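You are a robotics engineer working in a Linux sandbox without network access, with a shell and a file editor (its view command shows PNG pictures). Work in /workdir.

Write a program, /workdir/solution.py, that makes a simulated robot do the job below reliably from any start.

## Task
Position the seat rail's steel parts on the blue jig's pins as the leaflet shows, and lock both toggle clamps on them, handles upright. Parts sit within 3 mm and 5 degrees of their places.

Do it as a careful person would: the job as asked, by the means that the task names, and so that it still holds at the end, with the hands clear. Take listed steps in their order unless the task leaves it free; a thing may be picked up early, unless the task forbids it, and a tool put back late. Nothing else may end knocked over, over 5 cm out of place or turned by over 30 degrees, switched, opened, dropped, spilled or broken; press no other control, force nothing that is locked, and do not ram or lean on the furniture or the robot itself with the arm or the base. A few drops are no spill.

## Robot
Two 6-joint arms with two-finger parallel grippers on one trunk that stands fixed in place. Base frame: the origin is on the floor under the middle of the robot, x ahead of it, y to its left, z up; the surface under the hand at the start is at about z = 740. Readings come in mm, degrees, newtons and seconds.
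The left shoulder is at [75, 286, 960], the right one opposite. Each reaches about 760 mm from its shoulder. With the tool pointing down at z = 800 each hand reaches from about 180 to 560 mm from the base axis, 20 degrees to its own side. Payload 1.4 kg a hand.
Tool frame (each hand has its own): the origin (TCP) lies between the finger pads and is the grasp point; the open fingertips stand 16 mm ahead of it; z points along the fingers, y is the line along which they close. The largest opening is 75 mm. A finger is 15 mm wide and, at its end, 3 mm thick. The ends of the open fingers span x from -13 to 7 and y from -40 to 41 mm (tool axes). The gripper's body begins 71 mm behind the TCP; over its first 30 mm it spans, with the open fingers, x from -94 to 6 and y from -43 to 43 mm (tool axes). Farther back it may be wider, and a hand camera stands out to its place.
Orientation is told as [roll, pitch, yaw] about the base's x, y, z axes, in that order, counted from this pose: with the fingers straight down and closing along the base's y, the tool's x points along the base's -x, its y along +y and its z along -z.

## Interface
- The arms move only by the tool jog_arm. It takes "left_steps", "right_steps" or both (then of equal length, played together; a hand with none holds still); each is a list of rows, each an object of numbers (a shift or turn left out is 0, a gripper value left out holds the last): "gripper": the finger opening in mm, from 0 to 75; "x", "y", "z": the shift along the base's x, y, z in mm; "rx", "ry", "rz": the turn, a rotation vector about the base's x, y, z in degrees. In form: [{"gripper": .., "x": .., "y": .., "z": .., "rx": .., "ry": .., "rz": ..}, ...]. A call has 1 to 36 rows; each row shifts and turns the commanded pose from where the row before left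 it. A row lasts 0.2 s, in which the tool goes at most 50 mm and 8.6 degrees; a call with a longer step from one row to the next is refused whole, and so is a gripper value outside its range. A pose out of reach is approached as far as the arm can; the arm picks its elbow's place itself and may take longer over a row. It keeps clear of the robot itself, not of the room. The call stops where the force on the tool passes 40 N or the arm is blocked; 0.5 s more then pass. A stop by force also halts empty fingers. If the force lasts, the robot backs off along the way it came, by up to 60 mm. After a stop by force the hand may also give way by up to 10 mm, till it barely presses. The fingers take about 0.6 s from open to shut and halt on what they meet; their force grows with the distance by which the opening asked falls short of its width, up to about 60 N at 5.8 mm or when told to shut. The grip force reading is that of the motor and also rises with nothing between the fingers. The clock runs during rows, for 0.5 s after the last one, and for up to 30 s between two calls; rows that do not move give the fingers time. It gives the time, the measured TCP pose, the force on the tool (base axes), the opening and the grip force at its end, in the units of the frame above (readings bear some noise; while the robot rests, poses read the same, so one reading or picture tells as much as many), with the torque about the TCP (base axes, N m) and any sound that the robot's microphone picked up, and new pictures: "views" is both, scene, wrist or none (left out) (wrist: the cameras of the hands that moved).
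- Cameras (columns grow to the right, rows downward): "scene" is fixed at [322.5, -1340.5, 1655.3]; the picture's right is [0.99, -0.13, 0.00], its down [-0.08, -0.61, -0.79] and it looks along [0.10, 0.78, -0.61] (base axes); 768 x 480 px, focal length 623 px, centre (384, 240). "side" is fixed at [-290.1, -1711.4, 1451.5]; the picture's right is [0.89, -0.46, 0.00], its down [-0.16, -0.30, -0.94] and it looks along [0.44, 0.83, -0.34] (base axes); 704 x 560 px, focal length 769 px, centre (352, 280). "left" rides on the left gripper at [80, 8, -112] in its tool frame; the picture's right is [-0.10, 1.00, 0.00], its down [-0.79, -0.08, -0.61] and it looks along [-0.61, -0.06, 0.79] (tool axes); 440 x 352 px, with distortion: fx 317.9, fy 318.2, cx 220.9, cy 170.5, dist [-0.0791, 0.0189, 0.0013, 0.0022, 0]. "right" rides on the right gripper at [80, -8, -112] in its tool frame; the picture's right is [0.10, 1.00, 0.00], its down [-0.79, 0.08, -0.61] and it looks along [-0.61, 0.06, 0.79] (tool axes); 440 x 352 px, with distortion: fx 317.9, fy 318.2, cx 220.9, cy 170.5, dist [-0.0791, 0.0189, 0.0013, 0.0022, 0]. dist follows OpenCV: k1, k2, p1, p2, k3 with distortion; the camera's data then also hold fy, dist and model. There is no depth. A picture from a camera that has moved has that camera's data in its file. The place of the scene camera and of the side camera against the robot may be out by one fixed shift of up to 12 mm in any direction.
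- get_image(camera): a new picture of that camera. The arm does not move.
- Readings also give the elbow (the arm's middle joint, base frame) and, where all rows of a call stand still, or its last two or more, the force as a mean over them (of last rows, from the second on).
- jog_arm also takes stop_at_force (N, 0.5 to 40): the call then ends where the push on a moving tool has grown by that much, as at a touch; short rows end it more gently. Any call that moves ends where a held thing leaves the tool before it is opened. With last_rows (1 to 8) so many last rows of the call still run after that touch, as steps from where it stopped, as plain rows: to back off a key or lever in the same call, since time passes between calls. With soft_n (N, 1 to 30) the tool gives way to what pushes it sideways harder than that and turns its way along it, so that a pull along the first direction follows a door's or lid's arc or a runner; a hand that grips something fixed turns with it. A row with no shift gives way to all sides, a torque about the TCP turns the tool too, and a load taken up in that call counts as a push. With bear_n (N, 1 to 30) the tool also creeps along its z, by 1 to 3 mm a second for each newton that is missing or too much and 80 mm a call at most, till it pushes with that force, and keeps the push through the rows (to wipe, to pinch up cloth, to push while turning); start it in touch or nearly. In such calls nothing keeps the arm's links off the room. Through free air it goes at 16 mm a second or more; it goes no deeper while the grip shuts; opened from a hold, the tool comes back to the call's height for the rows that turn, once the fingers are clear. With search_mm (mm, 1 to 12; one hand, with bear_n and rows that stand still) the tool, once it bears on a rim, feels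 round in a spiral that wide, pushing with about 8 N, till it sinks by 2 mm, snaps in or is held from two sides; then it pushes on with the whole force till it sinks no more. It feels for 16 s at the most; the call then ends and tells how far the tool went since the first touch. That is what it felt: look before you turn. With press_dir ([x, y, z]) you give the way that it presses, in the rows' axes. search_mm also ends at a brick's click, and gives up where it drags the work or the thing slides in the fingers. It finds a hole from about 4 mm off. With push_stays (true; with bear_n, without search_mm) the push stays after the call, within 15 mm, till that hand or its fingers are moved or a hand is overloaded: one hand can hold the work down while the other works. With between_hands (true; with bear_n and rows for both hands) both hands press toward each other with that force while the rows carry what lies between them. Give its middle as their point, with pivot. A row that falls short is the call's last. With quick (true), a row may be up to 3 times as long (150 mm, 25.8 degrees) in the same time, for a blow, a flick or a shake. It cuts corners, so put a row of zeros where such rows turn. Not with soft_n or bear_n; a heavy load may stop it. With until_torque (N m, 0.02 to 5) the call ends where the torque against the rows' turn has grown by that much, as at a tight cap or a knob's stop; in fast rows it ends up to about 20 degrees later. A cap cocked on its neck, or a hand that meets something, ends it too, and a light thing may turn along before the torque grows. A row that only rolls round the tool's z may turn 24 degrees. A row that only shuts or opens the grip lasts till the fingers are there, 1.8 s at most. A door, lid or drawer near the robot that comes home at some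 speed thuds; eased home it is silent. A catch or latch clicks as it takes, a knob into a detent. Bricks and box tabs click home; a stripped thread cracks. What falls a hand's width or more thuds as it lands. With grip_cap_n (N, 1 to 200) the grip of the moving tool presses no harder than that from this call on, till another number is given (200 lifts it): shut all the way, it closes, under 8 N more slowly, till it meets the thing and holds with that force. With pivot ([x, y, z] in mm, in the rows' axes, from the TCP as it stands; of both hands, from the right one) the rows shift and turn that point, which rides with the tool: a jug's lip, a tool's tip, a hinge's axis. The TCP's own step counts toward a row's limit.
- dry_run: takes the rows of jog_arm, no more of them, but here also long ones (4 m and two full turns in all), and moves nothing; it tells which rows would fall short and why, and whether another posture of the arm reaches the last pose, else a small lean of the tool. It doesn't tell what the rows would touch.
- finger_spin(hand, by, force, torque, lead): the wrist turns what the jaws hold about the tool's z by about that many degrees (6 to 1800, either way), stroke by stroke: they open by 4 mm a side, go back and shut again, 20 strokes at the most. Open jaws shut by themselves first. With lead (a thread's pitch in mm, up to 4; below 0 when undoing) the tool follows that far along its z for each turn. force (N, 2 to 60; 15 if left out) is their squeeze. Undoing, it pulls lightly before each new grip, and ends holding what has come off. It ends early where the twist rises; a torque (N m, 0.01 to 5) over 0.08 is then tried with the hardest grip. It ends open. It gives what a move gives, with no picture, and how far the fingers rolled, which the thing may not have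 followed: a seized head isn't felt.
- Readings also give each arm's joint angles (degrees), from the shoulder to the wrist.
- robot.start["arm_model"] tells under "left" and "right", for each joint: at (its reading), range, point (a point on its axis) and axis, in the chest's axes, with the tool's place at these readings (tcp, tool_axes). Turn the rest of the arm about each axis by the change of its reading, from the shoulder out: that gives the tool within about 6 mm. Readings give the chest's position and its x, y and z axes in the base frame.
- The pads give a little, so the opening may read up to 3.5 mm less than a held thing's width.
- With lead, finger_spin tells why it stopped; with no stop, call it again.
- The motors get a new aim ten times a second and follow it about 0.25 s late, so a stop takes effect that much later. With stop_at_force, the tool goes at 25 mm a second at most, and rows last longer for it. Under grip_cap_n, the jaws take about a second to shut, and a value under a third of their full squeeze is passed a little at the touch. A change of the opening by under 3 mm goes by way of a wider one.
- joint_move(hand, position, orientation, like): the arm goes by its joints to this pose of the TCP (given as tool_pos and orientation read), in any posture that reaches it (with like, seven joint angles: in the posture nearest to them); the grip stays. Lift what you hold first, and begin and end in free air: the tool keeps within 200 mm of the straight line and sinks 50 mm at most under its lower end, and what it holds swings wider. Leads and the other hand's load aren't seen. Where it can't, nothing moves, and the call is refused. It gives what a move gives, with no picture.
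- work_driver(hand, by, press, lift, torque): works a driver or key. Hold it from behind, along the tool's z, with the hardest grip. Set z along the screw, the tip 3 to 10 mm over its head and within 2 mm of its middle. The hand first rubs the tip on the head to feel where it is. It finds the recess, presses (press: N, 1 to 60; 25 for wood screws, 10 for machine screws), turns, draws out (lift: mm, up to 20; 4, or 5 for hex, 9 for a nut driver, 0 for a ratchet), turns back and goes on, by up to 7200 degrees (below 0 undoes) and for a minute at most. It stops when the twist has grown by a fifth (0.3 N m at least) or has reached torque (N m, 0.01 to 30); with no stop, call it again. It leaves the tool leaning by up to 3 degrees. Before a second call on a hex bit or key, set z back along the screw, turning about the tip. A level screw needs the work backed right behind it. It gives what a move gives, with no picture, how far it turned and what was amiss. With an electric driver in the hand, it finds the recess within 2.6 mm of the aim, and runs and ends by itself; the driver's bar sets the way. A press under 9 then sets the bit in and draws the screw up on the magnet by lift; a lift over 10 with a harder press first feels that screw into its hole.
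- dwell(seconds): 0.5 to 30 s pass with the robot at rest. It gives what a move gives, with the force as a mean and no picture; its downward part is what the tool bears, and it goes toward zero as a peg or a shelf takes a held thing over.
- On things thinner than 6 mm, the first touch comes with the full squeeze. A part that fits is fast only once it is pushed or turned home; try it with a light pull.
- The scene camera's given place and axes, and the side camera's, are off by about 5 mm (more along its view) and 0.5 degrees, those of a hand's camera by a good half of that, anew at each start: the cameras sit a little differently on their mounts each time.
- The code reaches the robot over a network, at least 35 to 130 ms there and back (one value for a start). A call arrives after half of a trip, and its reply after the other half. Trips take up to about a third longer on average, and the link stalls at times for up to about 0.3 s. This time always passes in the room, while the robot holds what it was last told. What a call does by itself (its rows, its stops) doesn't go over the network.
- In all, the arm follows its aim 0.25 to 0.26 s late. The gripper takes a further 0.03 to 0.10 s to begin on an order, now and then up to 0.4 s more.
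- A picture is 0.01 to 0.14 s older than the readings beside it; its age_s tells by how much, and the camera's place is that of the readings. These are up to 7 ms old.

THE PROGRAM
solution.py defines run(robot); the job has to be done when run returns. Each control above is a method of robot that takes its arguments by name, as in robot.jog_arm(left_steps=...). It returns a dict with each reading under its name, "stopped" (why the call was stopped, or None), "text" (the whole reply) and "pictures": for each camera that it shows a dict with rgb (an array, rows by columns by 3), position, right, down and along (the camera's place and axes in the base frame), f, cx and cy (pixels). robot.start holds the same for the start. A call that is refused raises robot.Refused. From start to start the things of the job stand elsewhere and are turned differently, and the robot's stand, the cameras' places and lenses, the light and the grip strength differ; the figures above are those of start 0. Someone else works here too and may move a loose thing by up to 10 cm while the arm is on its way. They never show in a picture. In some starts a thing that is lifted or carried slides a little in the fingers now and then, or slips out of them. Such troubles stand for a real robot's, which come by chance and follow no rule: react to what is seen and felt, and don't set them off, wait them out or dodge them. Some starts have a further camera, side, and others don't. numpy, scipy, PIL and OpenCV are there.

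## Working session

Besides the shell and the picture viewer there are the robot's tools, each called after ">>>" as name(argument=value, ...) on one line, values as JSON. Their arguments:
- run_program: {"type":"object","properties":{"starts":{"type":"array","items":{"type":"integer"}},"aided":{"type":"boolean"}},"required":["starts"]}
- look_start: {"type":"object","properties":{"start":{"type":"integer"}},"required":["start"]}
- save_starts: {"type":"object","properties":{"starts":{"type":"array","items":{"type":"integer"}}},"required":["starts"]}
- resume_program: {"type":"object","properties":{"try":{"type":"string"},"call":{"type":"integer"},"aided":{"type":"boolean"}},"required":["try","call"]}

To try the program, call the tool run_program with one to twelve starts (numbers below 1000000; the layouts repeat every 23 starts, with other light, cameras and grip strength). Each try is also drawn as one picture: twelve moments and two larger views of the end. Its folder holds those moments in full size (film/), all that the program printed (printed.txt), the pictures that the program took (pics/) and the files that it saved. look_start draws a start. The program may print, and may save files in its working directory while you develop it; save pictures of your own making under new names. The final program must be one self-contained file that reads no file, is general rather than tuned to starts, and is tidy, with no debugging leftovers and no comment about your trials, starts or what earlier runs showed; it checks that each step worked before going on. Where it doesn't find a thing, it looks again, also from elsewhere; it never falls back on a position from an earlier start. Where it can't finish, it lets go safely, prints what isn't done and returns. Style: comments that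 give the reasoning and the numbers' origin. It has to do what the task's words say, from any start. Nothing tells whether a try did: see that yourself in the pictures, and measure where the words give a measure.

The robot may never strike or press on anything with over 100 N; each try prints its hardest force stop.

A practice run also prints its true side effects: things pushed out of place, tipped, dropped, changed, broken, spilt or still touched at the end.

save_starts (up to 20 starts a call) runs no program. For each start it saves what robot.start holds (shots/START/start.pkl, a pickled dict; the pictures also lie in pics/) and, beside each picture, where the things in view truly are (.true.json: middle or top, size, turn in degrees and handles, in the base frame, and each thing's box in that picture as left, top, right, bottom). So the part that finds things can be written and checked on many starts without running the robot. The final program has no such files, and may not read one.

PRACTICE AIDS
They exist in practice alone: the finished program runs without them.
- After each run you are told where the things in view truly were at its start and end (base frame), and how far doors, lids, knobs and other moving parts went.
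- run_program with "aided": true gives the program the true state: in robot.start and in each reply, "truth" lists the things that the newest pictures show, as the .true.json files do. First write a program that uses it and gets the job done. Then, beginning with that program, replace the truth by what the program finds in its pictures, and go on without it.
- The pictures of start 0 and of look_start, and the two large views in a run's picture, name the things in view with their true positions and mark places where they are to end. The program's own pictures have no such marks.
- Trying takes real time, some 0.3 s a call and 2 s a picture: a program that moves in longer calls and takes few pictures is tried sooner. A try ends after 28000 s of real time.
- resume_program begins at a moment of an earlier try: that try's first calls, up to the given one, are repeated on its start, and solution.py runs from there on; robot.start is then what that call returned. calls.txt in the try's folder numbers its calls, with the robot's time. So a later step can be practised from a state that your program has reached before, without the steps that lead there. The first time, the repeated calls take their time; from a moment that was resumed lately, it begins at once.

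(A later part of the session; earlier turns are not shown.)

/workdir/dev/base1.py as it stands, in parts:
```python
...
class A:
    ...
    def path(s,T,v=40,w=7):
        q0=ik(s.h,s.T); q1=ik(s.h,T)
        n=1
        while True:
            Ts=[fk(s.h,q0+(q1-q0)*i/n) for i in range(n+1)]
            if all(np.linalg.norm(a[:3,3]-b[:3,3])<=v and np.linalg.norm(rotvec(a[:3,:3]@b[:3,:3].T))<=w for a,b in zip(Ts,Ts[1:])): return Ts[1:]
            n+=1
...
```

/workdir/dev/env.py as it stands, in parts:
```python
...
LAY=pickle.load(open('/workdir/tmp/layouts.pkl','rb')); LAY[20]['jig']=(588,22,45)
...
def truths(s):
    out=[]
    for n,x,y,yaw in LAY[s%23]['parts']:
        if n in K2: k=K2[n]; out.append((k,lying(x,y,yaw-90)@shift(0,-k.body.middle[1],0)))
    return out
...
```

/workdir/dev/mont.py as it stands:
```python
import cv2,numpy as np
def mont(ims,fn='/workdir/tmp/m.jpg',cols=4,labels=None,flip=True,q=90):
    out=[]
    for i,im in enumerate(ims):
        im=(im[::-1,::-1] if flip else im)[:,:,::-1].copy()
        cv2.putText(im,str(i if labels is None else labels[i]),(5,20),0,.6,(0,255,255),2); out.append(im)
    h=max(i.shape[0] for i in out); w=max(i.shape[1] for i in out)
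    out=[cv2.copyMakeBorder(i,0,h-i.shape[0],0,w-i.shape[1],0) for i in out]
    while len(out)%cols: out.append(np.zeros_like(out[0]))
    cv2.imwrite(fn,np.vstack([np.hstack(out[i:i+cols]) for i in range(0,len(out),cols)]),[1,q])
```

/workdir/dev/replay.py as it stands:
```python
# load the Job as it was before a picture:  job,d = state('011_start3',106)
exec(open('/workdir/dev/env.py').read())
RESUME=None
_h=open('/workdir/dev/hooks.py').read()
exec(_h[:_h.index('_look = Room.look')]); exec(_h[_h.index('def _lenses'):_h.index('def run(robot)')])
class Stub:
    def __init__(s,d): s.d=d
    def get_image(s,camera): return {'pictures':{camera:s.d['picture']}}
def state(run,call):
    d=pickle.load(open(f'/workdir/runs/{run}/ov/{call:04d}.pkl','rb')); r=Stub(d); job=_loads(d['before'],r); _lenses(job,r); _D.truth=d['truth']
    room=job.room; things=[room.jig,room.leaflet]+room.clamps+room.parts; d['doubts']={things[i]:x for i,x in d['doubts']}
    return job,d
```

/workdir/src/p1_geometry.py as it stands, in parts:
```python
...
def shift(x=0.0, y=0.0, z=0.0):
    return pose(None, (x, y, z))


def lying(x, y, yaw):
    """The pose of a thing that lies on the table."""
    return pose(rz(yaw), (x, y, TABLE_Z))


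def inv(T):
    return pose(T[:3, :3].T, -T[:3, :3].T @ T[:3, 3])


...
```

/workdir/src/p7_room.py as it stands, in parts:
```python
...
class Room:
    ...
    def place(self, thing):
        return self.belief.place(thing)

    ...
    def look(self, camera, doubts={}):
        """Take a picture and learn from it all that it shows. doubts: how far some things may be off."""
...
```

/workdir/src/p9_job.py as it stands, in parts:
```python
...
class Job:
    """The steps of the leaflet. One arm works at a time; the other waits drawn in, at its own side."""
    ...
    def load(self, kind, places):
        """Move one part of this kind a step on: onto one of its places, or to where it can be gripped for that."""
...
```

>>> run_program(starts=[0,1,2,4,5,6], aided=true)

```text
start 0: the program ran to its end; ended at 96 s after 26 calls; force stops 0; side effects: none; picture: runs/012_start0/film.png
truly, at the start (base frame, mm): deep rail channel middle [574.0, 275.0, 753.0], turned -179.0 degrees; shallow closing panel middle [405.0, -606.0, 748.0], turned -94.0 degrees; dark bulkhead middle [405.0, -232.0, 751.0], turned 85.0 degrees; weld nut middle [371.0, -301.0, 745.0], turned 10.0 degrees; seat bracket middle [403.0, 106.0, 759.0], turned -98.0 degrees; dark bulkhead middle [394.0, -47.0, 751.0], turned -98.0 degrees; weld nut middle [347.0, -174.0, 745.0], turned 47.0 degrees; seat bracket middle [546.0, -476.0, 759.0], turned -147.0 degrees; belt bracket middle [393.0, -375.0, 757.0], turned -152.0 degrees; yellow toggle clamp arm middle [532.0, -359.0, 891.0], turned to 88.0 degrees (shut -3.0, open 91.0); red toggle clamp arm middle [532.0, -40.0, 891.0], turned to 88.0 degrees (shut -3.0, open 91.0); red toggle clamp middle [532.0, 24.0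, 851.0], turned to 88.0 degrees (shut 0.0, open 88.0); yellow toggle clamp middle [532.0, -423.0, 851.0], turned to 88.0 degrees (shut 0.0, open 88.0)
truly, at the end (base frame, mm): deep rail channel middle [574.0, 275.0, 753.0], turned -179.0 degrees; shallow closing panel middle [405.0, -606.0, 748.0], turned -94.0 degrees; dark bulkhead middle [405.0, -232.0, 751.0], turned 85.0 degrees; weld nut middle [371.0, -301.0, 745.0], turned 10.0 degrees; seat bracket middle [403.0, 106.0, 759.0], turned -98.0 degrees; dark bulkhead middle [394.0, -47.0, 751.0], turned -98.0 degrees; weld nut middle [347.0, -174.0, 745.0], turned 47.0 degrees; seat bracket middle [546.0, -476.0, 759.0], turned -147.0 degrees; belt bracket middle [393.0, -375.0, 757.0], turned -152.0 degrees; yellow toggle clamp arm middle [532.0, -359.0, 891.0], turned to 88.0 degrees (shut -3.0, open 91.0); yellow toggle clamp middle [532.0, -423.0, 851.0], turned to 88.0 degrees (shut 0.0, open 88.0)
truly, parts that move: yellow toggle clamp arm turns from -3 (shut) to 91 (open) degrees: 88 at the start, 88 to 88 on the way, 88 at the end; red toggle clamp arm turns from -3 (shut) to 91 (open) degrees: 88 at the start, 88 to 88 on the way, 88 at the end; red toggle clamp turns from 0 (shut) to 88 (open) degrees: 88 at the start, 88 to 88 on the way, 88 at the end; yellow toggle clamp turns from 0 (shut) to 88 (open) degrees: 88 at the start, 88 to 88 on the way, 88 at the end
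Trying again: no grip on the channel is within reach
Trying again: no grip on the channel is within reach
Trying again: no grip on the channel is within reach
Trying again: no grip on the channel is within reach
Trying again: no grip on the channel is within reach
Trying again: no grip on the channel is within reach
Trying again: no grip on the channel is within reach
Trying again: no grip on the channel is within reach
Traceback (most recent call last):
  File "solution.py", line 1750, in run
    job.run()
    ~~~~~~~^^
  File "solution.py", line 1642, in run
    self.insist(lambda: self.load(kind, free()), lambda: not free())
    ~~~~~~~~~~~^^^^^^^^^^^^^^^^^^^^^^^^^^^^^^^^^^^^^^^^^^^^^^^^^^^^^
  File "solution.py", line 1634, in insist
    raise Setback("too many attempts")
<run_path>.Setback: too many attempts

END calls 26 clock 96 cpu 49 real 152

start 1: the program ran to its end; ended at 1029 s after 477 calls; force stops 1, the hardest at 40 N; side effects: none; picture: runs/012_start1/film.png
truly, at the start (base frame, mm): deep rail channel middle [372.0, 55.0, 753.0], turned -88.0 degrees; shallow closing panel middle [421.0, -528.0, 748.0], turned 110.0 degrees; dark bulkhead middle [343.0, -129.0, 751.0], turned -156.0 degrees; weld nut middle [307.0, -249.0, 745.0], turned -14.0 degrees; seat bracket middle [553.0, 186.0, 759.0], turned -123.0 degrees; dark bulkhead middle [466.0, 59.0, 751.0], turned -3.0 degrees; weld nut middle [296.0, -38.0, 745.0], turned -124.0 degrees; seat bracket middle [617.0, -505.0, 759.0], turned -88.0 degrees; belt bracket middle [417.0, -219.0, 757.0], turned -48.0 degrees; red toggle clamp arm middle [532.0, -40.0, 891.0], turned to 88.0 degrees (shut -3.0, open 91.0); yellow toggle clamp arm middle [532.0, -359.0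, 891.0], turned to 88.0 degrees (shut -3.0, open 91.0); red toggle clamp middle [532.0, 24.0, 851.0], turned to 88.0 degrees (shut 0.0, open 88.0); yellow toggle clamp middle [532.0, -423.0, 851.0], turned to 88.0 degrees (shut 0.0, open 88.0)
truly, at the end (base frame, mm): deep rail channel middle [532.0, -200.0, 787.0], turned 90.0 degrees; shallow closing panel middle [532.0, -200.0, 808.0], turned 90.0 degrees; dark bulkhead middle [532.0, -152.0, 787.0], turned 90.0 degrees; weld nut middle [532.0, -245.0, 782.0], turned -149.0 degrees; seat bracket middle [532.0, -106.0, 824.0], turned 90.0 degrees; dark bulkhead middle [532.0, -247.0, 787.0], turned -90.0 degrees; weld nut middle [532.0, -155.0, 782.0], turned 150.0 degrees; seat bracket middle [532.0, -294.0, 824.0], turned -90.0 degrees; belt bracket middle [532.0, -200.0, 822.0], turned -90.0 degrees; yellow toggle clamp middle [532.0, -364.0, 906.0], turned to -0.0 degrees (shut 0.0, open 88.0); yellow toggle clamp arm middle [532.0, -322.0, 843.0], turned to -0.6 degrees (shut -3.0, open 91.0)
truly, parts that move: red toggle clamp arm turns from -3 (shut) to 91 (open) degrees: 88 at the start, -0.6 to 88 on the way, -0.6 at the end; yellow toggle clamp arm turns from -3 (shut) to 91 (open) degrees: 88 at the start, -0.6 to 88 on the way, -0.6 at the end; red toggle clamp turns from 0 (shut) to 88 (open) degrees: 88 at the start, -0 to 88 on the way, -0 at the end; yellow toggle clamp turns from 0 (shut) to 88 (open) degrees: 88 at the start, -0 to 88 on the way, -0 at the end
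Trying again: the bulkhead doesn't go down
Trying again: the bulkhead doesn't go down
Trying again: the panel doesn't go down
Trying again: the panel doesn't go down
80 81.7 80.8
72 73.7 81.0
64 65.8 81.1
56 57.9 80.8
48 49.5 80.2
40 41.2 80.4
32 33.2 80.3
24 24.5 79.6
16 16.3 79.3
8 8.5 79.1
4 4.5 79.2
1 0.6 78.7
-2 -0.5 79.0
-5 -1.0 79.4
Trying again: stopped in row 3 (right hand): the force on the tool passed its limit at 40 N (the readings are from after the stop); the commanded pose is now the measured one
80 77.1 78.1
72 69.6 78.6
64 61.7 78.7
56 54.1 77.4
48 45.1 77.4
40 37.7 78.5
32 29.3 79.3
24 22.5 74.7
16 18.0 74.2
8 14.1 76.6
4 12.8 76.9
1 11.1 77.7
-2 10.9 78.2
-5 10.3 78.5
-8 7.6 78.4
-11 6.9 78.3
80 81.8 80.9
72 73.6 80.9
64 65.9 80.9
56 57.5 80.3
48 49.8 79.4
40 41.3 78.6
32 33.5 78.7
24 25.9 78.5
16 18.0 78.3
8 9.4 77.7
4 7.0 78.0
1 4.1 77.7
-2 0.3 77.7
-5 -0.7 77.7
-8 -1.1 77.6
-11 -1.5 77.6
END calls 477 clock 1029 cpu 227 real 1497

start 2: the program ran to its end; ended at 696 s after 257 calls; force stops 0; side effects: none; picture: runs/012_start2/film.png
truly, at the start (base frame, mm): deep rail channel middle [291.0, 80.0, 753.0], turned 88.0 degrees; shallow closing panel middle [349.0, -655.0, 748.0], turned 72.0 degrees; dark bulkhead middle [251.0, -299.0, 751.0], turned 103.0 degrees; weld nut middle [237.0, -179.0, 745.0], turned 101.0 degrees; seat bracket middle [590.0, 73.0, 759.0], turned 156.0 degrees; dark bulkhead middle [297.0, -145.0, 751.0], turned -110.0 degrees; weld nut middle [525.0, -211.0, 745.0], turned -125.0 degrees; seat bracket middle [525.0, -531.0, 759.0], turned -110.0 degrees; belt bracket middle [280.0, -416.0, 757.0], turned 150.0 degrees; yellow toggle clamp arm middle [432.0, -409.0, 891.0], turned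 to 88.0 degrees (shut -3.0, open 91.0); red toggle clamp arm middle [432.0, -91.0, 891.0], turned to 88.0 degrees (shut -3.0, open 91.0); red toggle clamp middle [432.0, -27.0, 851.0], turned to 88.0 degrees (shut 0.0, open 88.0); yellow toggle clamp middle [432.0, -473.0, 851.0], turned to 88.0 degrees (shut 0.0, open 88.0); leaflet middle [724.0, -230.0, 873.0], turned -84.0 degrees
truly, at the end (base frame, mm): deep rail channel middle [432.0, -250.0, 787.0], turned 90.0 degrees; shallow closing panel middle [432.0, -250.0, 808.0], turned -90.0 degrees; dark bulkhead middle [432.0, -203.0, 787.0], turned 88.0 degrees; weld nut middle [432.0, -205.0, 782.0], turned -157.0 degrees; seat bracket middle [590.0, 73.0, 759.0], turned 156.0 degrees; dark bulkhead middle [432.0, -297.0, 787.0], turned -89.0 degrees; seat bracket middle [525.0, -531.0, 759.0], turned -110.0 degrees; belt bracket middle [280.0, -416.0, 757.0], turned 150.0 degrees; yellow toggle clamp arm middle [432.0, -409.0, 891.0], turned to 88.0 degrees (shut -3.0, open 91.0); red toggle clamp arm middle [432.0, -91.0, 891.0], turned to 88.0 degrees (shut -3.0, open 91.0); yellow toggle clamp middle [432.0, -473.0, 851.0], turned to 88.0 degrees (shut 0.0, open 88.0); red toggle clamp middle [432.0, -27.0, 851.0], turned to 88.0 degrees (shut 0.0, open 88.0); leaflet middle [724.0, -230.0, 873.0], turned -84.0 degrees
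truly, parts that move: yellow toggle clamp arm turns from -3 (shut) to 91 (open) degrees: 88 at the start, 88 to 88 on the way, 88 at the end; red toggle clamp arm turns from -3 (shut) to 91 (open) degrees: 88 at the start, 88 to 88 on the way, 88 at the end; red toggle clamp turns from 0 (shut) to 88 (open) degrees: 88 at the start, 88 to 88 on the way, 88 at the end; yellow toggle clamp turns from 0 (shut) to 88 (open) degrees: 88 at the start, 88 to 88 on the way, 88 at the end
Trying again: the bulkhead isn't where it was
Trying again: the nut doesn't go down
Trying again: no grip on the seat bracket is within reach
Trying again: no grip on the seat bracket is within reach
Trying again: no grip on the seat bracket is within reach
Trying again: no grip on the seat bracket is within reach
Trying again: no grip on the seat bracket is within reach
Trying again: no grip on the seat bracket is within reach
Trying again: no grip on the seat bracket is within reach
Trying again: no grip on the seat bracket is within reach
Traceback (most recent call last):
  File "solution.py", line 1750, in run
    job.run()
    ~~~~~~~^^
  File "solution.py", line 1642, in run
    self.insist(lambda: self.load(kind, free()), lambda: not free())
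    ~~~~~~~~~~~^^^^^^^^^^^^^^^^^^^^^^^^^^^^^^^^^^^^^^^^^^^^^^^^^^^^^
  File "solution.py", line 1634, in insist
    raise Setback("too many attempts")
<run_path>.Setback: too many attempts

END calls 257 clock 696 cpu 207 real 930

start 4: the program ran to its end; ended at 114 s after 31 calls; force stops 0; side effects: none; picture: runs/012_start4/film.png
truly, at the start (base frame, mm): deep rail channel middle [414.0, 259.0, 753.0], turned 82.0 degrees; shallow closing panel middle [329.0, -451.0, 748.0], turned 119.0 degrees; dark bulkhead middle [364.0, -19.0, 751.0], turned 75.0 degrees; weld nut middle [302.0, 117.0, 745.0], turned 140.0 degrees; seat bracket middle [655.0, 41.0, 759.0], turned 155.0 degrees; dark bulkhead middle [291.0, -31.0, 751.0], turned 108.0 degrees; weld nut middle [573.0, -258.0, 745.0], turned 71.0 degrees; seat bracket middle [511.0, -487.0, 759.0], turned 146.0 degrees; belt bracket middle [345.0, -133.0, 757.0], turned 114.0 degrees; red toggle clamp arm middle [482.0, -40.0, 891.0], turned to 88.0 degrees (shut -3.0, open 91.0); red toggle clamp middle [482.0, 23.0, 851.0], turned to 88.0 degrees (shut 0.0, open 88.0); yellow toggle clamp arm middle [482.0, -359.0, 891.0], turned to 88.0 degrees (shut -3.0, open 91.0); yellow toggle clamp middle [482.0, -423.0, 851.0], turned to 88.0 degrees (shut 0.0, open 88.0)
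truly, at the end (base frame, mm): deep rail channel middle [414.0, 259.0, 753.0], turned 82.0 degrees; shallow closing panel middle [329.0, -451.0, 748.0], turned 119.0 degrees; dark bulkhead middle [364.0, -19.0, 751.0], turned 75.0 degrees; weld nut middle [302.0, 117.0, 745.0], turned 140.0 degrees; seat bracket middle [655.0, 41.0, 759.0], turned 155.0 degrees; dark bulkhead middle [291.0, -31.0, 751.0], turned 108.0 degrees; weld nut middle [573.0, -258.0, 745.0], turned 71.0 degrees; seat bracket middle [511.0, -487.0, 759.0], turned 146.0 degrees; belt bracket middle [345.0, -133.0, 757.0], turned 114.0 degrees; yellow toggle clamp arm middle [482.0, -359.0, 891.0], turned to 88.0 degrees (shut -3.0, open 91.0); yellow toggle clamp middle [482.0, -423.0, 851.0], turned to 88.0 degrees (shut 0.0, open 88.0); red toggle clamp middle [482.0, 23.0, 851.0], turned to 88.0 degrees (shut 0.0, open 88.0)
truly, parts that move: red toggle clamp arm turns from -3 (shut) to 91 (open) degrees: 88 at the start, 88 to 88 on the way, 88 at the end; red toggle clamp turns from 0 (shut) to 88 (open) degrees: 88 at the start, 88 to 88 on the way, 88 at the end; yellow toggle clamp arm turns from -3 (shut) to 91 (open) degrees: 88 at the start, 88 to 88 on the way, 88 at the end; yellow toggle clamp turns from 0 (shut) to 88 (open) degrees: 88 at the start, 88 to 88 on the way, 88 at the end
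Trying again: no grip on the channel is within reach
Trying again: no grip on the channel is within reach
Trying again: no grip on the channel is within reach
Trying again: no grip on the channel is within reach
Trying again: no grip on the channel is within reach
Trying again: no grip on the channel is within reach
Trying again: no grip on the channel is within reach
Trying again: no grip on the channel is within reach
Traceback (most recent call last):
  File "solution.py", line 1750, in run
    job.run()
    ~~~~~~~^^
  File "solution.py", line 1642, in run
    self.insist(lambda: self.load(kind, free()), lambda: not free())
    ~~~~~~~~~~~^^^^^^^^^^^^^^^^^^^^^^^^^^^^^^^^^^^^^^^^^^^^^^^^^^^^^
  File "solution.py", line 1634, in insist
    raise Setback("too many attempts")
<run_path>.Setback: too many attempts

END calls 31 clock 114 cpu 71 real 192

start 5: the program ran to its end; ended at 480 s after 178 calls; force stops 0; side effects: none; picture: runs/012_start5/film.png
truly, at the start (base frame, mm): deep rail channel middle [398.0, 582.0, 753.0], turned 6.0 degrees; shallow closing panel middle [291.0, -204.0, 748.0], turned -116.0 degrees; dark bulkhead middle [328.0, 136.0, 751.0], turned 10.0 degrees; weld nut middle [233.0, 115.0, 745.0], turned 160.0 degrees; seat bracket middle [490.0, 464.0, 759.0], turned 99.0 degrees; dark bulkhead middle [286.0, 380.0, 751.0], turned 143.0 degrees; weld nut middle [455.0, -46.0, 745.0], turned -130.0 degrees; seat bracket middle [490.0, -194.0, 759.0], turned -56.0 degrees; belt bracket middle [262.0, 262.0, 757.0], turned -95.0 degrees; red toggle clamp arm middle [432.0, 359.0, 891.0], turned to 88.0 degrees (shut -3.0, open 91.0); red toggle clamp middle [432.0, 423.0, 851.0], turned to 88.0 degrees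 (shut 0.0, open 88.0); yellow toggle clamp middle [432.0, -23.0, 851.0], turned to 88.0 degrees (shut 0.0, open 88.0); yellow toggle clamp arm middle [432.0, 41.0, 891.0], turned to 88.0 degrees (shut -3.0, open 91.0)
truly, at the end (base frame, mm): deep rail channel middle [432.0, 200.0, 787.0], turned -90.0 degrees; shallow closing panel middle [291.0, -204.0, 748.0], turned -116.0 degrees; dark bulkhead middle [432.0, 248.0, 787.0], turned 88.0 degrees; weld nut middle [432.0, 245.0, 782.0], turned -95.0 degrees; seat bracket middle [490.0, 464.0, 759.0], turned 99.0 degrees; dark bulkhead middle [432.0, 153.0, 787.0], turned -90.0 degrees; weld nut middle [455.0, -46.0, 745.0], turned -130.0 degrees; seat bracket middle [490.0, -194.0, 759.0], turned -56.0 degrees; belt bracket middle [262.0, 262.0, 757.0], turned -95.0 degrees; red toggle clamp arm middle [432.0, 359.0, 891.0], turned to 88.0 degrees (shut -3.0, open 91.0); red toggle clamp middle [432.0, 423.0, 851.0], turned to 88.0 degrees (shut 0.0, open 88.0); yellow toggle clamp arm middle [432.0, 41.0, 891.0], turned to 88.0 degrees (shut -3.0, open 91.0); yellow toggle clamp middle [432.0, -23.0, 851.0], turned to 88.0 degrees (shut 0.0, open 88.0); leaflet middle [683.0, 133.0, 873.0], turned -93.0 degrees
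truly, parts that move: red toggle clamp arm turns from -3 (shut) to 91 (open) degrees: 88 at the start, 88 to 88 on the way, 88 at the end; red toggle clamp turns from 0 (shut) to 88 (open) degrees: 88 at the start, 88 to 88 on the way, 88 at the end; yellow toggle clamp turns from 0 (shut) to 88 (open) degrees: 88 at the start, 88 to 88 on the way, 88 at the end; yellow toggle clamp arm turns from -3 (shut) to 91 (open) degrees: 88 at the start, 88 to 88 on the way, 88 at the end
Trying again: no grip on the nut is within reach
Trying again: no grip on the nut is within reach
Trying again: no grip on the nut is within reach
Trying again: no grip on the nut is within reach
Trying again: no grip on the nut is within reach
Trying again: no grip on the nut is within reach
Trying again: no grip on the nut is within reach
Traceback (most recent call last):
  File "solution.py", line 1750, in run
    job.run()
    ~~~~~~~^^
  File "solution.py", line 1642, in run
    self.insist(lambda: self.load(kind, free()), lambda: not free())
    ~~~~~~~~~~~^^^^^^^^^^^^^^^^^^^^^^^^^^^^^^^^^^^^^^^^^^^^^^^^^^^^^
  File "solution.py", line 1634, in insist
    raise Setback("too many attempts")
<run_path>.Setback: too many attempts

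END calls 178 clock 480 cpu 176 real 654

start 6: the program ran to its end; ended at 806 s after 335 calls; force stops 0; side effects: none; picture: runs/012_start6/film.png
truly, at the start (base frame, mm): deep rail channel middle [399.0, 86.0, 753.0], turned -91.0 degrees; shallow closing panel middle [347.0, -444.0, 748.0], turned -89.0 degrees; dark bulkhead middle [362.0, -112.0, 751.0], turned -170.0 degrees; weld nut middle [306.0, 43.0, 745.0], turned -162.0 degrees; seat bracket middle [508.0, 185.0, 759.0], turned 102.0 degrees; dark bulkhead middle [316.0, -220.0, 751.0], turned 69.0 degrees; weld nut middle [279.0, -76.0, 745.0], turned -121.0 degrees; seat bracket middle [470.0, -423.0, 759.0], turned -105.0 degrees; belt bracket middle [561.0, -461.0, 757.0], turned 99.0 degrees; red toggle clamp arm middle [532.0, 10.0, 891.0], turned to 88.0 degrees (shut -3.0, open 91.0); yellow toggle clamp arm middle [532.0, -309.0, 891.0], turned to 88.0 degrees (shut -3.0, open 91.0); red toggle clamp middle [532.0, 74.0, 851.0], turned to 88.0 degrees (shut 0.0, open 88.0); yellow toggle clamp middle [532.0, -373.0, 851.0], turned to 88.0 degrees (shut 0.0, open 88.0)
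truly, at the end (base frame, mm): deep rail channel middle [532.0, -150.0, 787.0], turned 90.0 degrees; shallow closing panel middle [532.0, -150.0, 808.0], turned -90.0 degrees; dark bulkhead middle [532.0, -103.0, 787.0], turned 90.0 degrees; weld nut middle [532.0, -195.0, 782.0], turned 91.0 degrees; seat bracket middle [532.0, -56.0, 824.0], turned 90.0 degrees; dark bulkhead middle [532.0, -197.0, 787.0], turned -89.0 degrees; seat bracket middle [532.0, -243.0, 824.0], turned -90.0 degrees; belt bracket middle [561.0, -461.0, 757.0], turned 99.0 degrees; red toggle clamp arm middle [532.0, 10.0, 891.0], turned to 88.0 degrees (shut -3.0, open 91.0); red toggle clamp middle [532.0, 74.0, 851.0], turned to 88.0 degrees (shut 0.0, open 88.0); leaflet middle [732.0, -36.0, 873.0], turned -78.0 degrees; yellow toggle clamp arm middle [532.0, -309.0, 891.0], turned to 88.0 degrees (shut -3.0, open 91.0); yellow toggle clamp middle [532.0, -373.0, 851.0], turned to 88.0 degrees (shut 0.0, open 88.0)
truly, parts that move: red toggle clamp arm turns from -3 (shut) to 91 (open) degrees: 88 at the start, 88 to 88 on the way, 88 at the end; yellow toggle clamp arm turns from -3 (shut) to 91 (open) degrees: 88 at the start, 88 to 88 on the way, 88 at the end; red toggle clamp turns from 0 (shut) to 88 (open) degrees: 88 at the start, 88 to 88 on the way, 88 at the end; yellow toggle clamp turns from 0 (shut) to 88 (open) degrees: 88 at the start, 88 to 88 on the way, 88 at the end
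Trying again: no grip on the channel is within reach
Trying again: the channel doesn't go down
Trying again: no grip on the channel is within reach
Trying again: no grip on the channel is within reach
Trying again: no grip on the channel is within reach
Trying again: the bulkhead doesn't go down
Trying again: the seat bracket doesn't go down
Trying again: no grip on the belt bracket is within reach
Trying again: no grip on the belt bracket is within reach
Trying again: no grip on the belt bracket is within reach
Trying again: no grip on the belt bracket is within reach
Trying again: no grip on the belt bracket is within reach
Trying again: no grip on the belt bracket is within reach
Trying again: no grip on the belt bracket is within reach
Trying again: no grip on the belt bracket is within reach
Traceback (most recent call last):
  File "solution.py", line 1750, in run
    job.run()
    ~~~~~~~^^
  File "solution.py", line 1642, in run
    self.insist(lambda: self.load(kind, free()), lambda: not free())
    ~~~~~~~~~~~^^^^^^^^^^^^^^^^^^^^^^^^^^^^^^^^^^^^^^^^^^^^^^^^^^^^^
  File "solution.py", line 1634, in insist
    raise Setback("too many attempts")
<run_path>.Setback: too many attempts

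END calls 335 clock 806 cpu 209 real 1085
```

```bash
cd /workdir; for r in 012_start1 012_start2 012_start6; do echo == $r; grep -a -B6 "put SETBACK" runs/$r/dev.txt | grep -a -E "nudge|look|settle|SETB" | sed -E 's/ \([0-9]+ calls, cpu [0-9]\.[0-9]\)//; s/sag\[.*//; s/ +/ /g; s/\[ /[/g; s/off \[[^]]*\]//' | cut -c1-130 | tr '\n' ' ' | sed 's/SETBACK[^[]*/&\n/g' | sed -E 's/\[[0-9]+ [0-9]+s\] nudge +dp//g' | cut -c1-420; done; python3 -c "
import pickle;L=pickle.load(open('tmp/layouts.pkl','rb'));print(L[0].keys(),{k:v for k,v in L[0].items() if k!='parts'}); print([p for p in L[0]['parts']][-2:])"
```

```text
== 012_start1
 [-1.2 1.1 -3.7] F[-0.7 0.1 0.3] [106 278s] settle tol 2.0 miss [1.9 -3.5]   [0.9 1. 2.8] F[-0.4 0.3 0.5]  [3.2 -0.5 3.4] F[0.1 -1.6 -0.9]  [2.7 -1.1 3.2] F[0.6 0.6 0.1] [110 284s] put SETBACK the bulkhead doesn't go down 
[113 298s] look left: jig q0.69 sh0.0 s4; bulkh* q0.83 sh0.6 s0 e[0.8 2.3 -1. ] 0d tilt0/2 [113 298s] settle tol 2.0 miss [1.3 2.8]   [-0.2 -0.5 3.1] F[-1.7 0.4 -0.3]  [0.1 -1.7 3.5] F[-0.4 -0.1 -0.3]  [1.1 -1.1 3.6] F[0.1 0.2 -1. ] [117 305s] put SETBACK the bulkhead doesn't go down 
 [-1.2 0.2 -1.2] F[-2.8 0.4 -3.4]  [0.4 -0.3 5.2] F[-1.9 0.6 -2.6]  [-0.5 0.5 1.9] F[-2.6 0.9 -2.9]  [-0.1 1. 3.6] F[-0.1 -0.8 -0.1]  [-0.1 0.6 3.6] F[-0.9 -0.9 -1. ]  [0.3 -0.5 3.5] F[1.1 0.4 -0.9] [242 581s] put SETBACK the panel doesn't go down 
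[249 593s] settle tol 1.0 miss [0.9 -0.2]   [-0.3 0.5 -0.6] F[-0.2 0.2 -2.6]  [-0.1 -0.6 -1.1] F[-3. -0.4 -3.5]  [0.3 0.8 3.1] F[2.2 -0.1 -2. ]  [0.3 1.3 2.7] F[0.1 -0.7 -1.3]  [0.1 1.3 2.6] F[-0.3 -0.5 -2.9] [254 599s] put SETBACK the panel doesn't go down 
== 012_start2
[156 447s] settle tol 1.0 miss [0.8 -0. ]   [-0.4 -0.7 -2.8] F[0.2 0.5 -0.9]  [-0. 0.3 -1.3] F[-0.7 -1.2 -0.2]  [0.2 -0.6 3.9] F[-1.3 0.3 2.7]  [0.1 -0.3 3.7] F[-1.6 0.5 3.8]  [0.1 -0.4 3.5] F[-0.9 0.2 4.6] [161 453s] put SETBACK the nut doesn't go down 
== 012_start6
 [0.7 0.1 -3. ] F[1.9 -0.7 -5.1] [46 142s] settle tol 2.0 miss [0.6 -3. ]   [0.1 -0.1 3. ] F[0. -0.3 -3.8]  [1.3 0.4 3. ] F[-0.4 -1.1 -4.1]  [0.6 -0.4 2.7] F[0.4 0.1 -4.6] [50 148s] put SETBACK the channel doesn't go down 
[116 328s] settle tol 1.0 miss [0.5 0.7]   [2. 2.1 4.1] F[2.1 1. -0.9]  [0.5 0.5 1.5] F[-0.3 -0.6 0.2]  [1.5 1.3 4.9] F[2.5 0.1 -0.3]  [0.2 0.8 2.7] F[-1. -1.3 0. ]  [0.9 0.9 3.2] F[-2. -1.5 -0.8] [121 334s] put SETBACK the bulkhead doesn't go down 
[315 773s] look left: jig q0.71 sh0.0 s1; seat * q0.71 sh0.7 s1 e[-5.5 5.2 -2.4] 0d tilt1/0 [315 773s] settle tol 1.0 miss [0.5 0.8]   [0.7 -0.4 4. ] F[-2.8 3.1 -1. ]  [1.5 -0.3 4.4] F[-1.3 1.5 -0.5]  [1.6 -0.5 4.5] F[1.2 -2.4 -0.4] [318 778s] put SETBACK the seat bracket doesn't go down 
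dict_keys(['jig', 'parts']) {'jig': (np.float64(532.0), np.float64(-200.0), np.float64(0.0))}
[('seat', 546.0, -476.0, -147.0), ('belt', 393.0, -375.0, -152.0)]
```

```bash
cd /workdir; OMP_NUM_THREADS=1 python3 - <<'EOF' 2>&1 | cut -c1-200
exec(open('/workdir/dev/replay.py').read())
job,d=state('011_start3',362); T=job.room.place(job.room.leaflet); print(inv(T)@[717+6,-317+2,873,1], math.degrees(math.atan2(T[1,0],T[0,0])))
L={}
for s in range(40):
    for f in glob.glob(f'/workdir/shots/{s}/pics/*.true.json'):
        for t in json.load(open(f))['things']:
            if t['name']=='leaflet': L[s%23]=(t['centre'][0],t['centre'][1],t['yaw'],t['size'])
for s in range(23): print(s,np.array(LAY[s]['jig']),L.get(s),len(LAY[s]['parts']))
pickle.dump(L,open('/workdir/tmp/leaf.pkl','wb'))
EOF
```

```text
[ 93.8  -1.1 131.1   1. ] -2.7244346192037883
0 [ 532. -200.    0.] None 9
1 [ 532. -200.    0.] None 9
2 [ 432. -250.    0.] (724.0, -230.0, -84.0, [420.0, 193.0, 265.0]) 10
3 [ 482. -200.    0.] (717.0, -317.0, -93.0, [420.0, 193.0, 265.0]) 10
4 [ 482. -200.    0.] None 9
5 [432. 200.   0.] None 9
6 [ 532. -150.    0.] None 9
7 [ 532. -200.    0.] None 9
8 [482.  50.   0.] (725.0, 164.0, -97.0, [420.0, 193.0, 265.0]) 9
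9 [ 482. -200.    0.] None 9
10 [ 432. -250.    0.] (691.0, -368.0, -96.0, [420.0, 193.0, 265.0]) 9
11 [ 532. -200.    0.] None 9
12 [ 532. -100.    0.] None 9
13 [ 482. -150.    0.] None 9
14 [ 482. -250.    0.] None 9
15 [ 482. -200.    0.] None 9
16 [ 532. -100.    0.] None 9
17 [ 482. -150.    0.] None 9
18 [ 532. -100.    0.] None 9
19 [ 482. -150.    0.] None 9
20 [588  22  45] (705.0, 293.0, -40.0, [420.0, 193.0, 265.0]) 10
21 [482. -50.   0.] None 9
22 [382. -50.   0.] None 9
```

```bash
cd /workdir; cat > tmp/leaf.py <<'EOF'
exec(open('/workdir/dev/env.py').read())
class R:
    def __init__(s,d): s.start=d
    def get_image(s,camera): return {'pictures':{camera:s.start['pictures'][camera]}}
out={}
known={1:(739,-96,-78),2:(724,-230,-84),3:(717,-317,-93),5:(683,133,-93),6:(732,-36,-78),8:(725,164,-97),10:(691,-368,-96),20:(705,293,-40)}
for s in range(23):
    if s in known:
        x,y,a=known[s]; out[s]=lying(x,y,a+90)@shift(-93.8,0,0); continue
    for t in (s,s+23,s):
        if not os.path.exists(f'/workdir/shots/{t}/start.pkl'): continue
        r=R(pickle.load(open(f'/workdir/shots/{t}/start.pkl','rb'))); j=Job(r)
        for c in j.cameras: j.room.look(c)
        if j.room.leaflet.known and j.room.jig.known:
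            d=np.array(LAY[s]['jig'][:2])-j.room.place(j.room.jig)[:2,3]; T=shift(*d)@j.room.place(j.room.leaflet)
            out[s]=lying(*T[:2,3],math.degrees(math.atan2(T[1,0],T[0,0]))); break
    print(s,out[s][:2,3] if s in out else None, math.degrees(math.atan2(out[s][1,0],out[s][0,0])) if s in out else '',flush=True)
pickle.dump(out,open('/workdir/tmp/leaf.pkl','wb'))
EOF
OMP_NUM_THREADS=1 python3 tmp/leaf.py | tr '\n' ';'; OMP_NUM_THREADS=1 python3 - <<'EOF'
exec(open('/workdir/dev/env.py').read())
for s in range(23):
    o=[]
    for k,T in truths(s):
        d=min(np.hypot(T[0,3]-60,T[1,3]-y) for y in (-300,300))
        if d>520 or T[0,3]<225: o.append(f"{k.name[:4]}({T[0,3]:.0f},{T[1,3]:.0f}) {d:.0f}")
    print(s,np.array(LAY[s]['jig'][:2]),*o)
EOF
```

```text
0 [ 722.39 -242.88] 12.473038106145625;4 [ 646.05 -233.54] -8.270147349323539;7 [ 704.48 -145.76] -12.361861637622045;9 [ 607.76 -325.37] -1.5506266224017116;11 [ 621.07 -158.07] 2.067319901548955;12 [689.84   1.71] -7.9687934316025935;13 [ 607.83 -171.58] 3.377486172635394;14 [ 679.88 -290.98] 5.620490339274902;15 [ 618.38 -114.38] 10.37288781126897;16 [ 701.15 -169.18] -4.842031751357367;17 [ 669.84 -215.68] 0.3102036509524741;18 [724.12  -7.96] -11.793608456050334;19 [ 662.75 -193.31] 10.726536437822466;21 [665.75  21.1 ] 12.730064423014568;22 [ 569.11 -140.  ] 12.009465957530496;0 [ 532. -200.]
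1 [ 532. -200.] seat(617,-501) 592
2 [ 432. -250.] seat(594,71) 581
3 [ 482. -200.] seat(594,79) 578
4 [ 482. -200.] seat(659,39) 653
5 [432. 200.]
6 [ 532. -150.] belt(561,-461) 526
7 [ 532. -200.] nut(677,-421) 629 seat(638,-487) 608
8 [482.  50.] bulk(604,-92) 583
9 [ 482. -200.] nut(546,53) 545 seat(614,239) 557 seat(546,-537) 541
10 [ 432. -250.] nut(203,-7) 326 seat(614,-16) 623 nut(201,-197) 175
11 [ 532. -200.] nut(570,47) 569 seat(543,-548) 543
12 [ 532. -100.] bulk(612,174) 566 belt(640,-368) 584
13 [ 482. -150.] seat(585,-480) 555
14 [ 482. -250.] seat(573,31) 579 seat(519,-632) 567
15 [ 482. -200.]
16 [ 532. -100.] seat(733,117) 697
17 [ 482. -150.]
18 [ 532. -100.] bulk(603,185) 555 seat(581,-403) 531
19 [ 482. -150.] bulk(601,109) 574 seat(576,-516) 559
20 [588  22] pane(745,-328) 686 nut(607,-242) 550 seat(792,-204) 738
21 [482. -50.] seat(584,-370) 529 belt(584,-259) 526
22 [382. -50.] nut(179,205) 152 bulk(190,-25) 304
```

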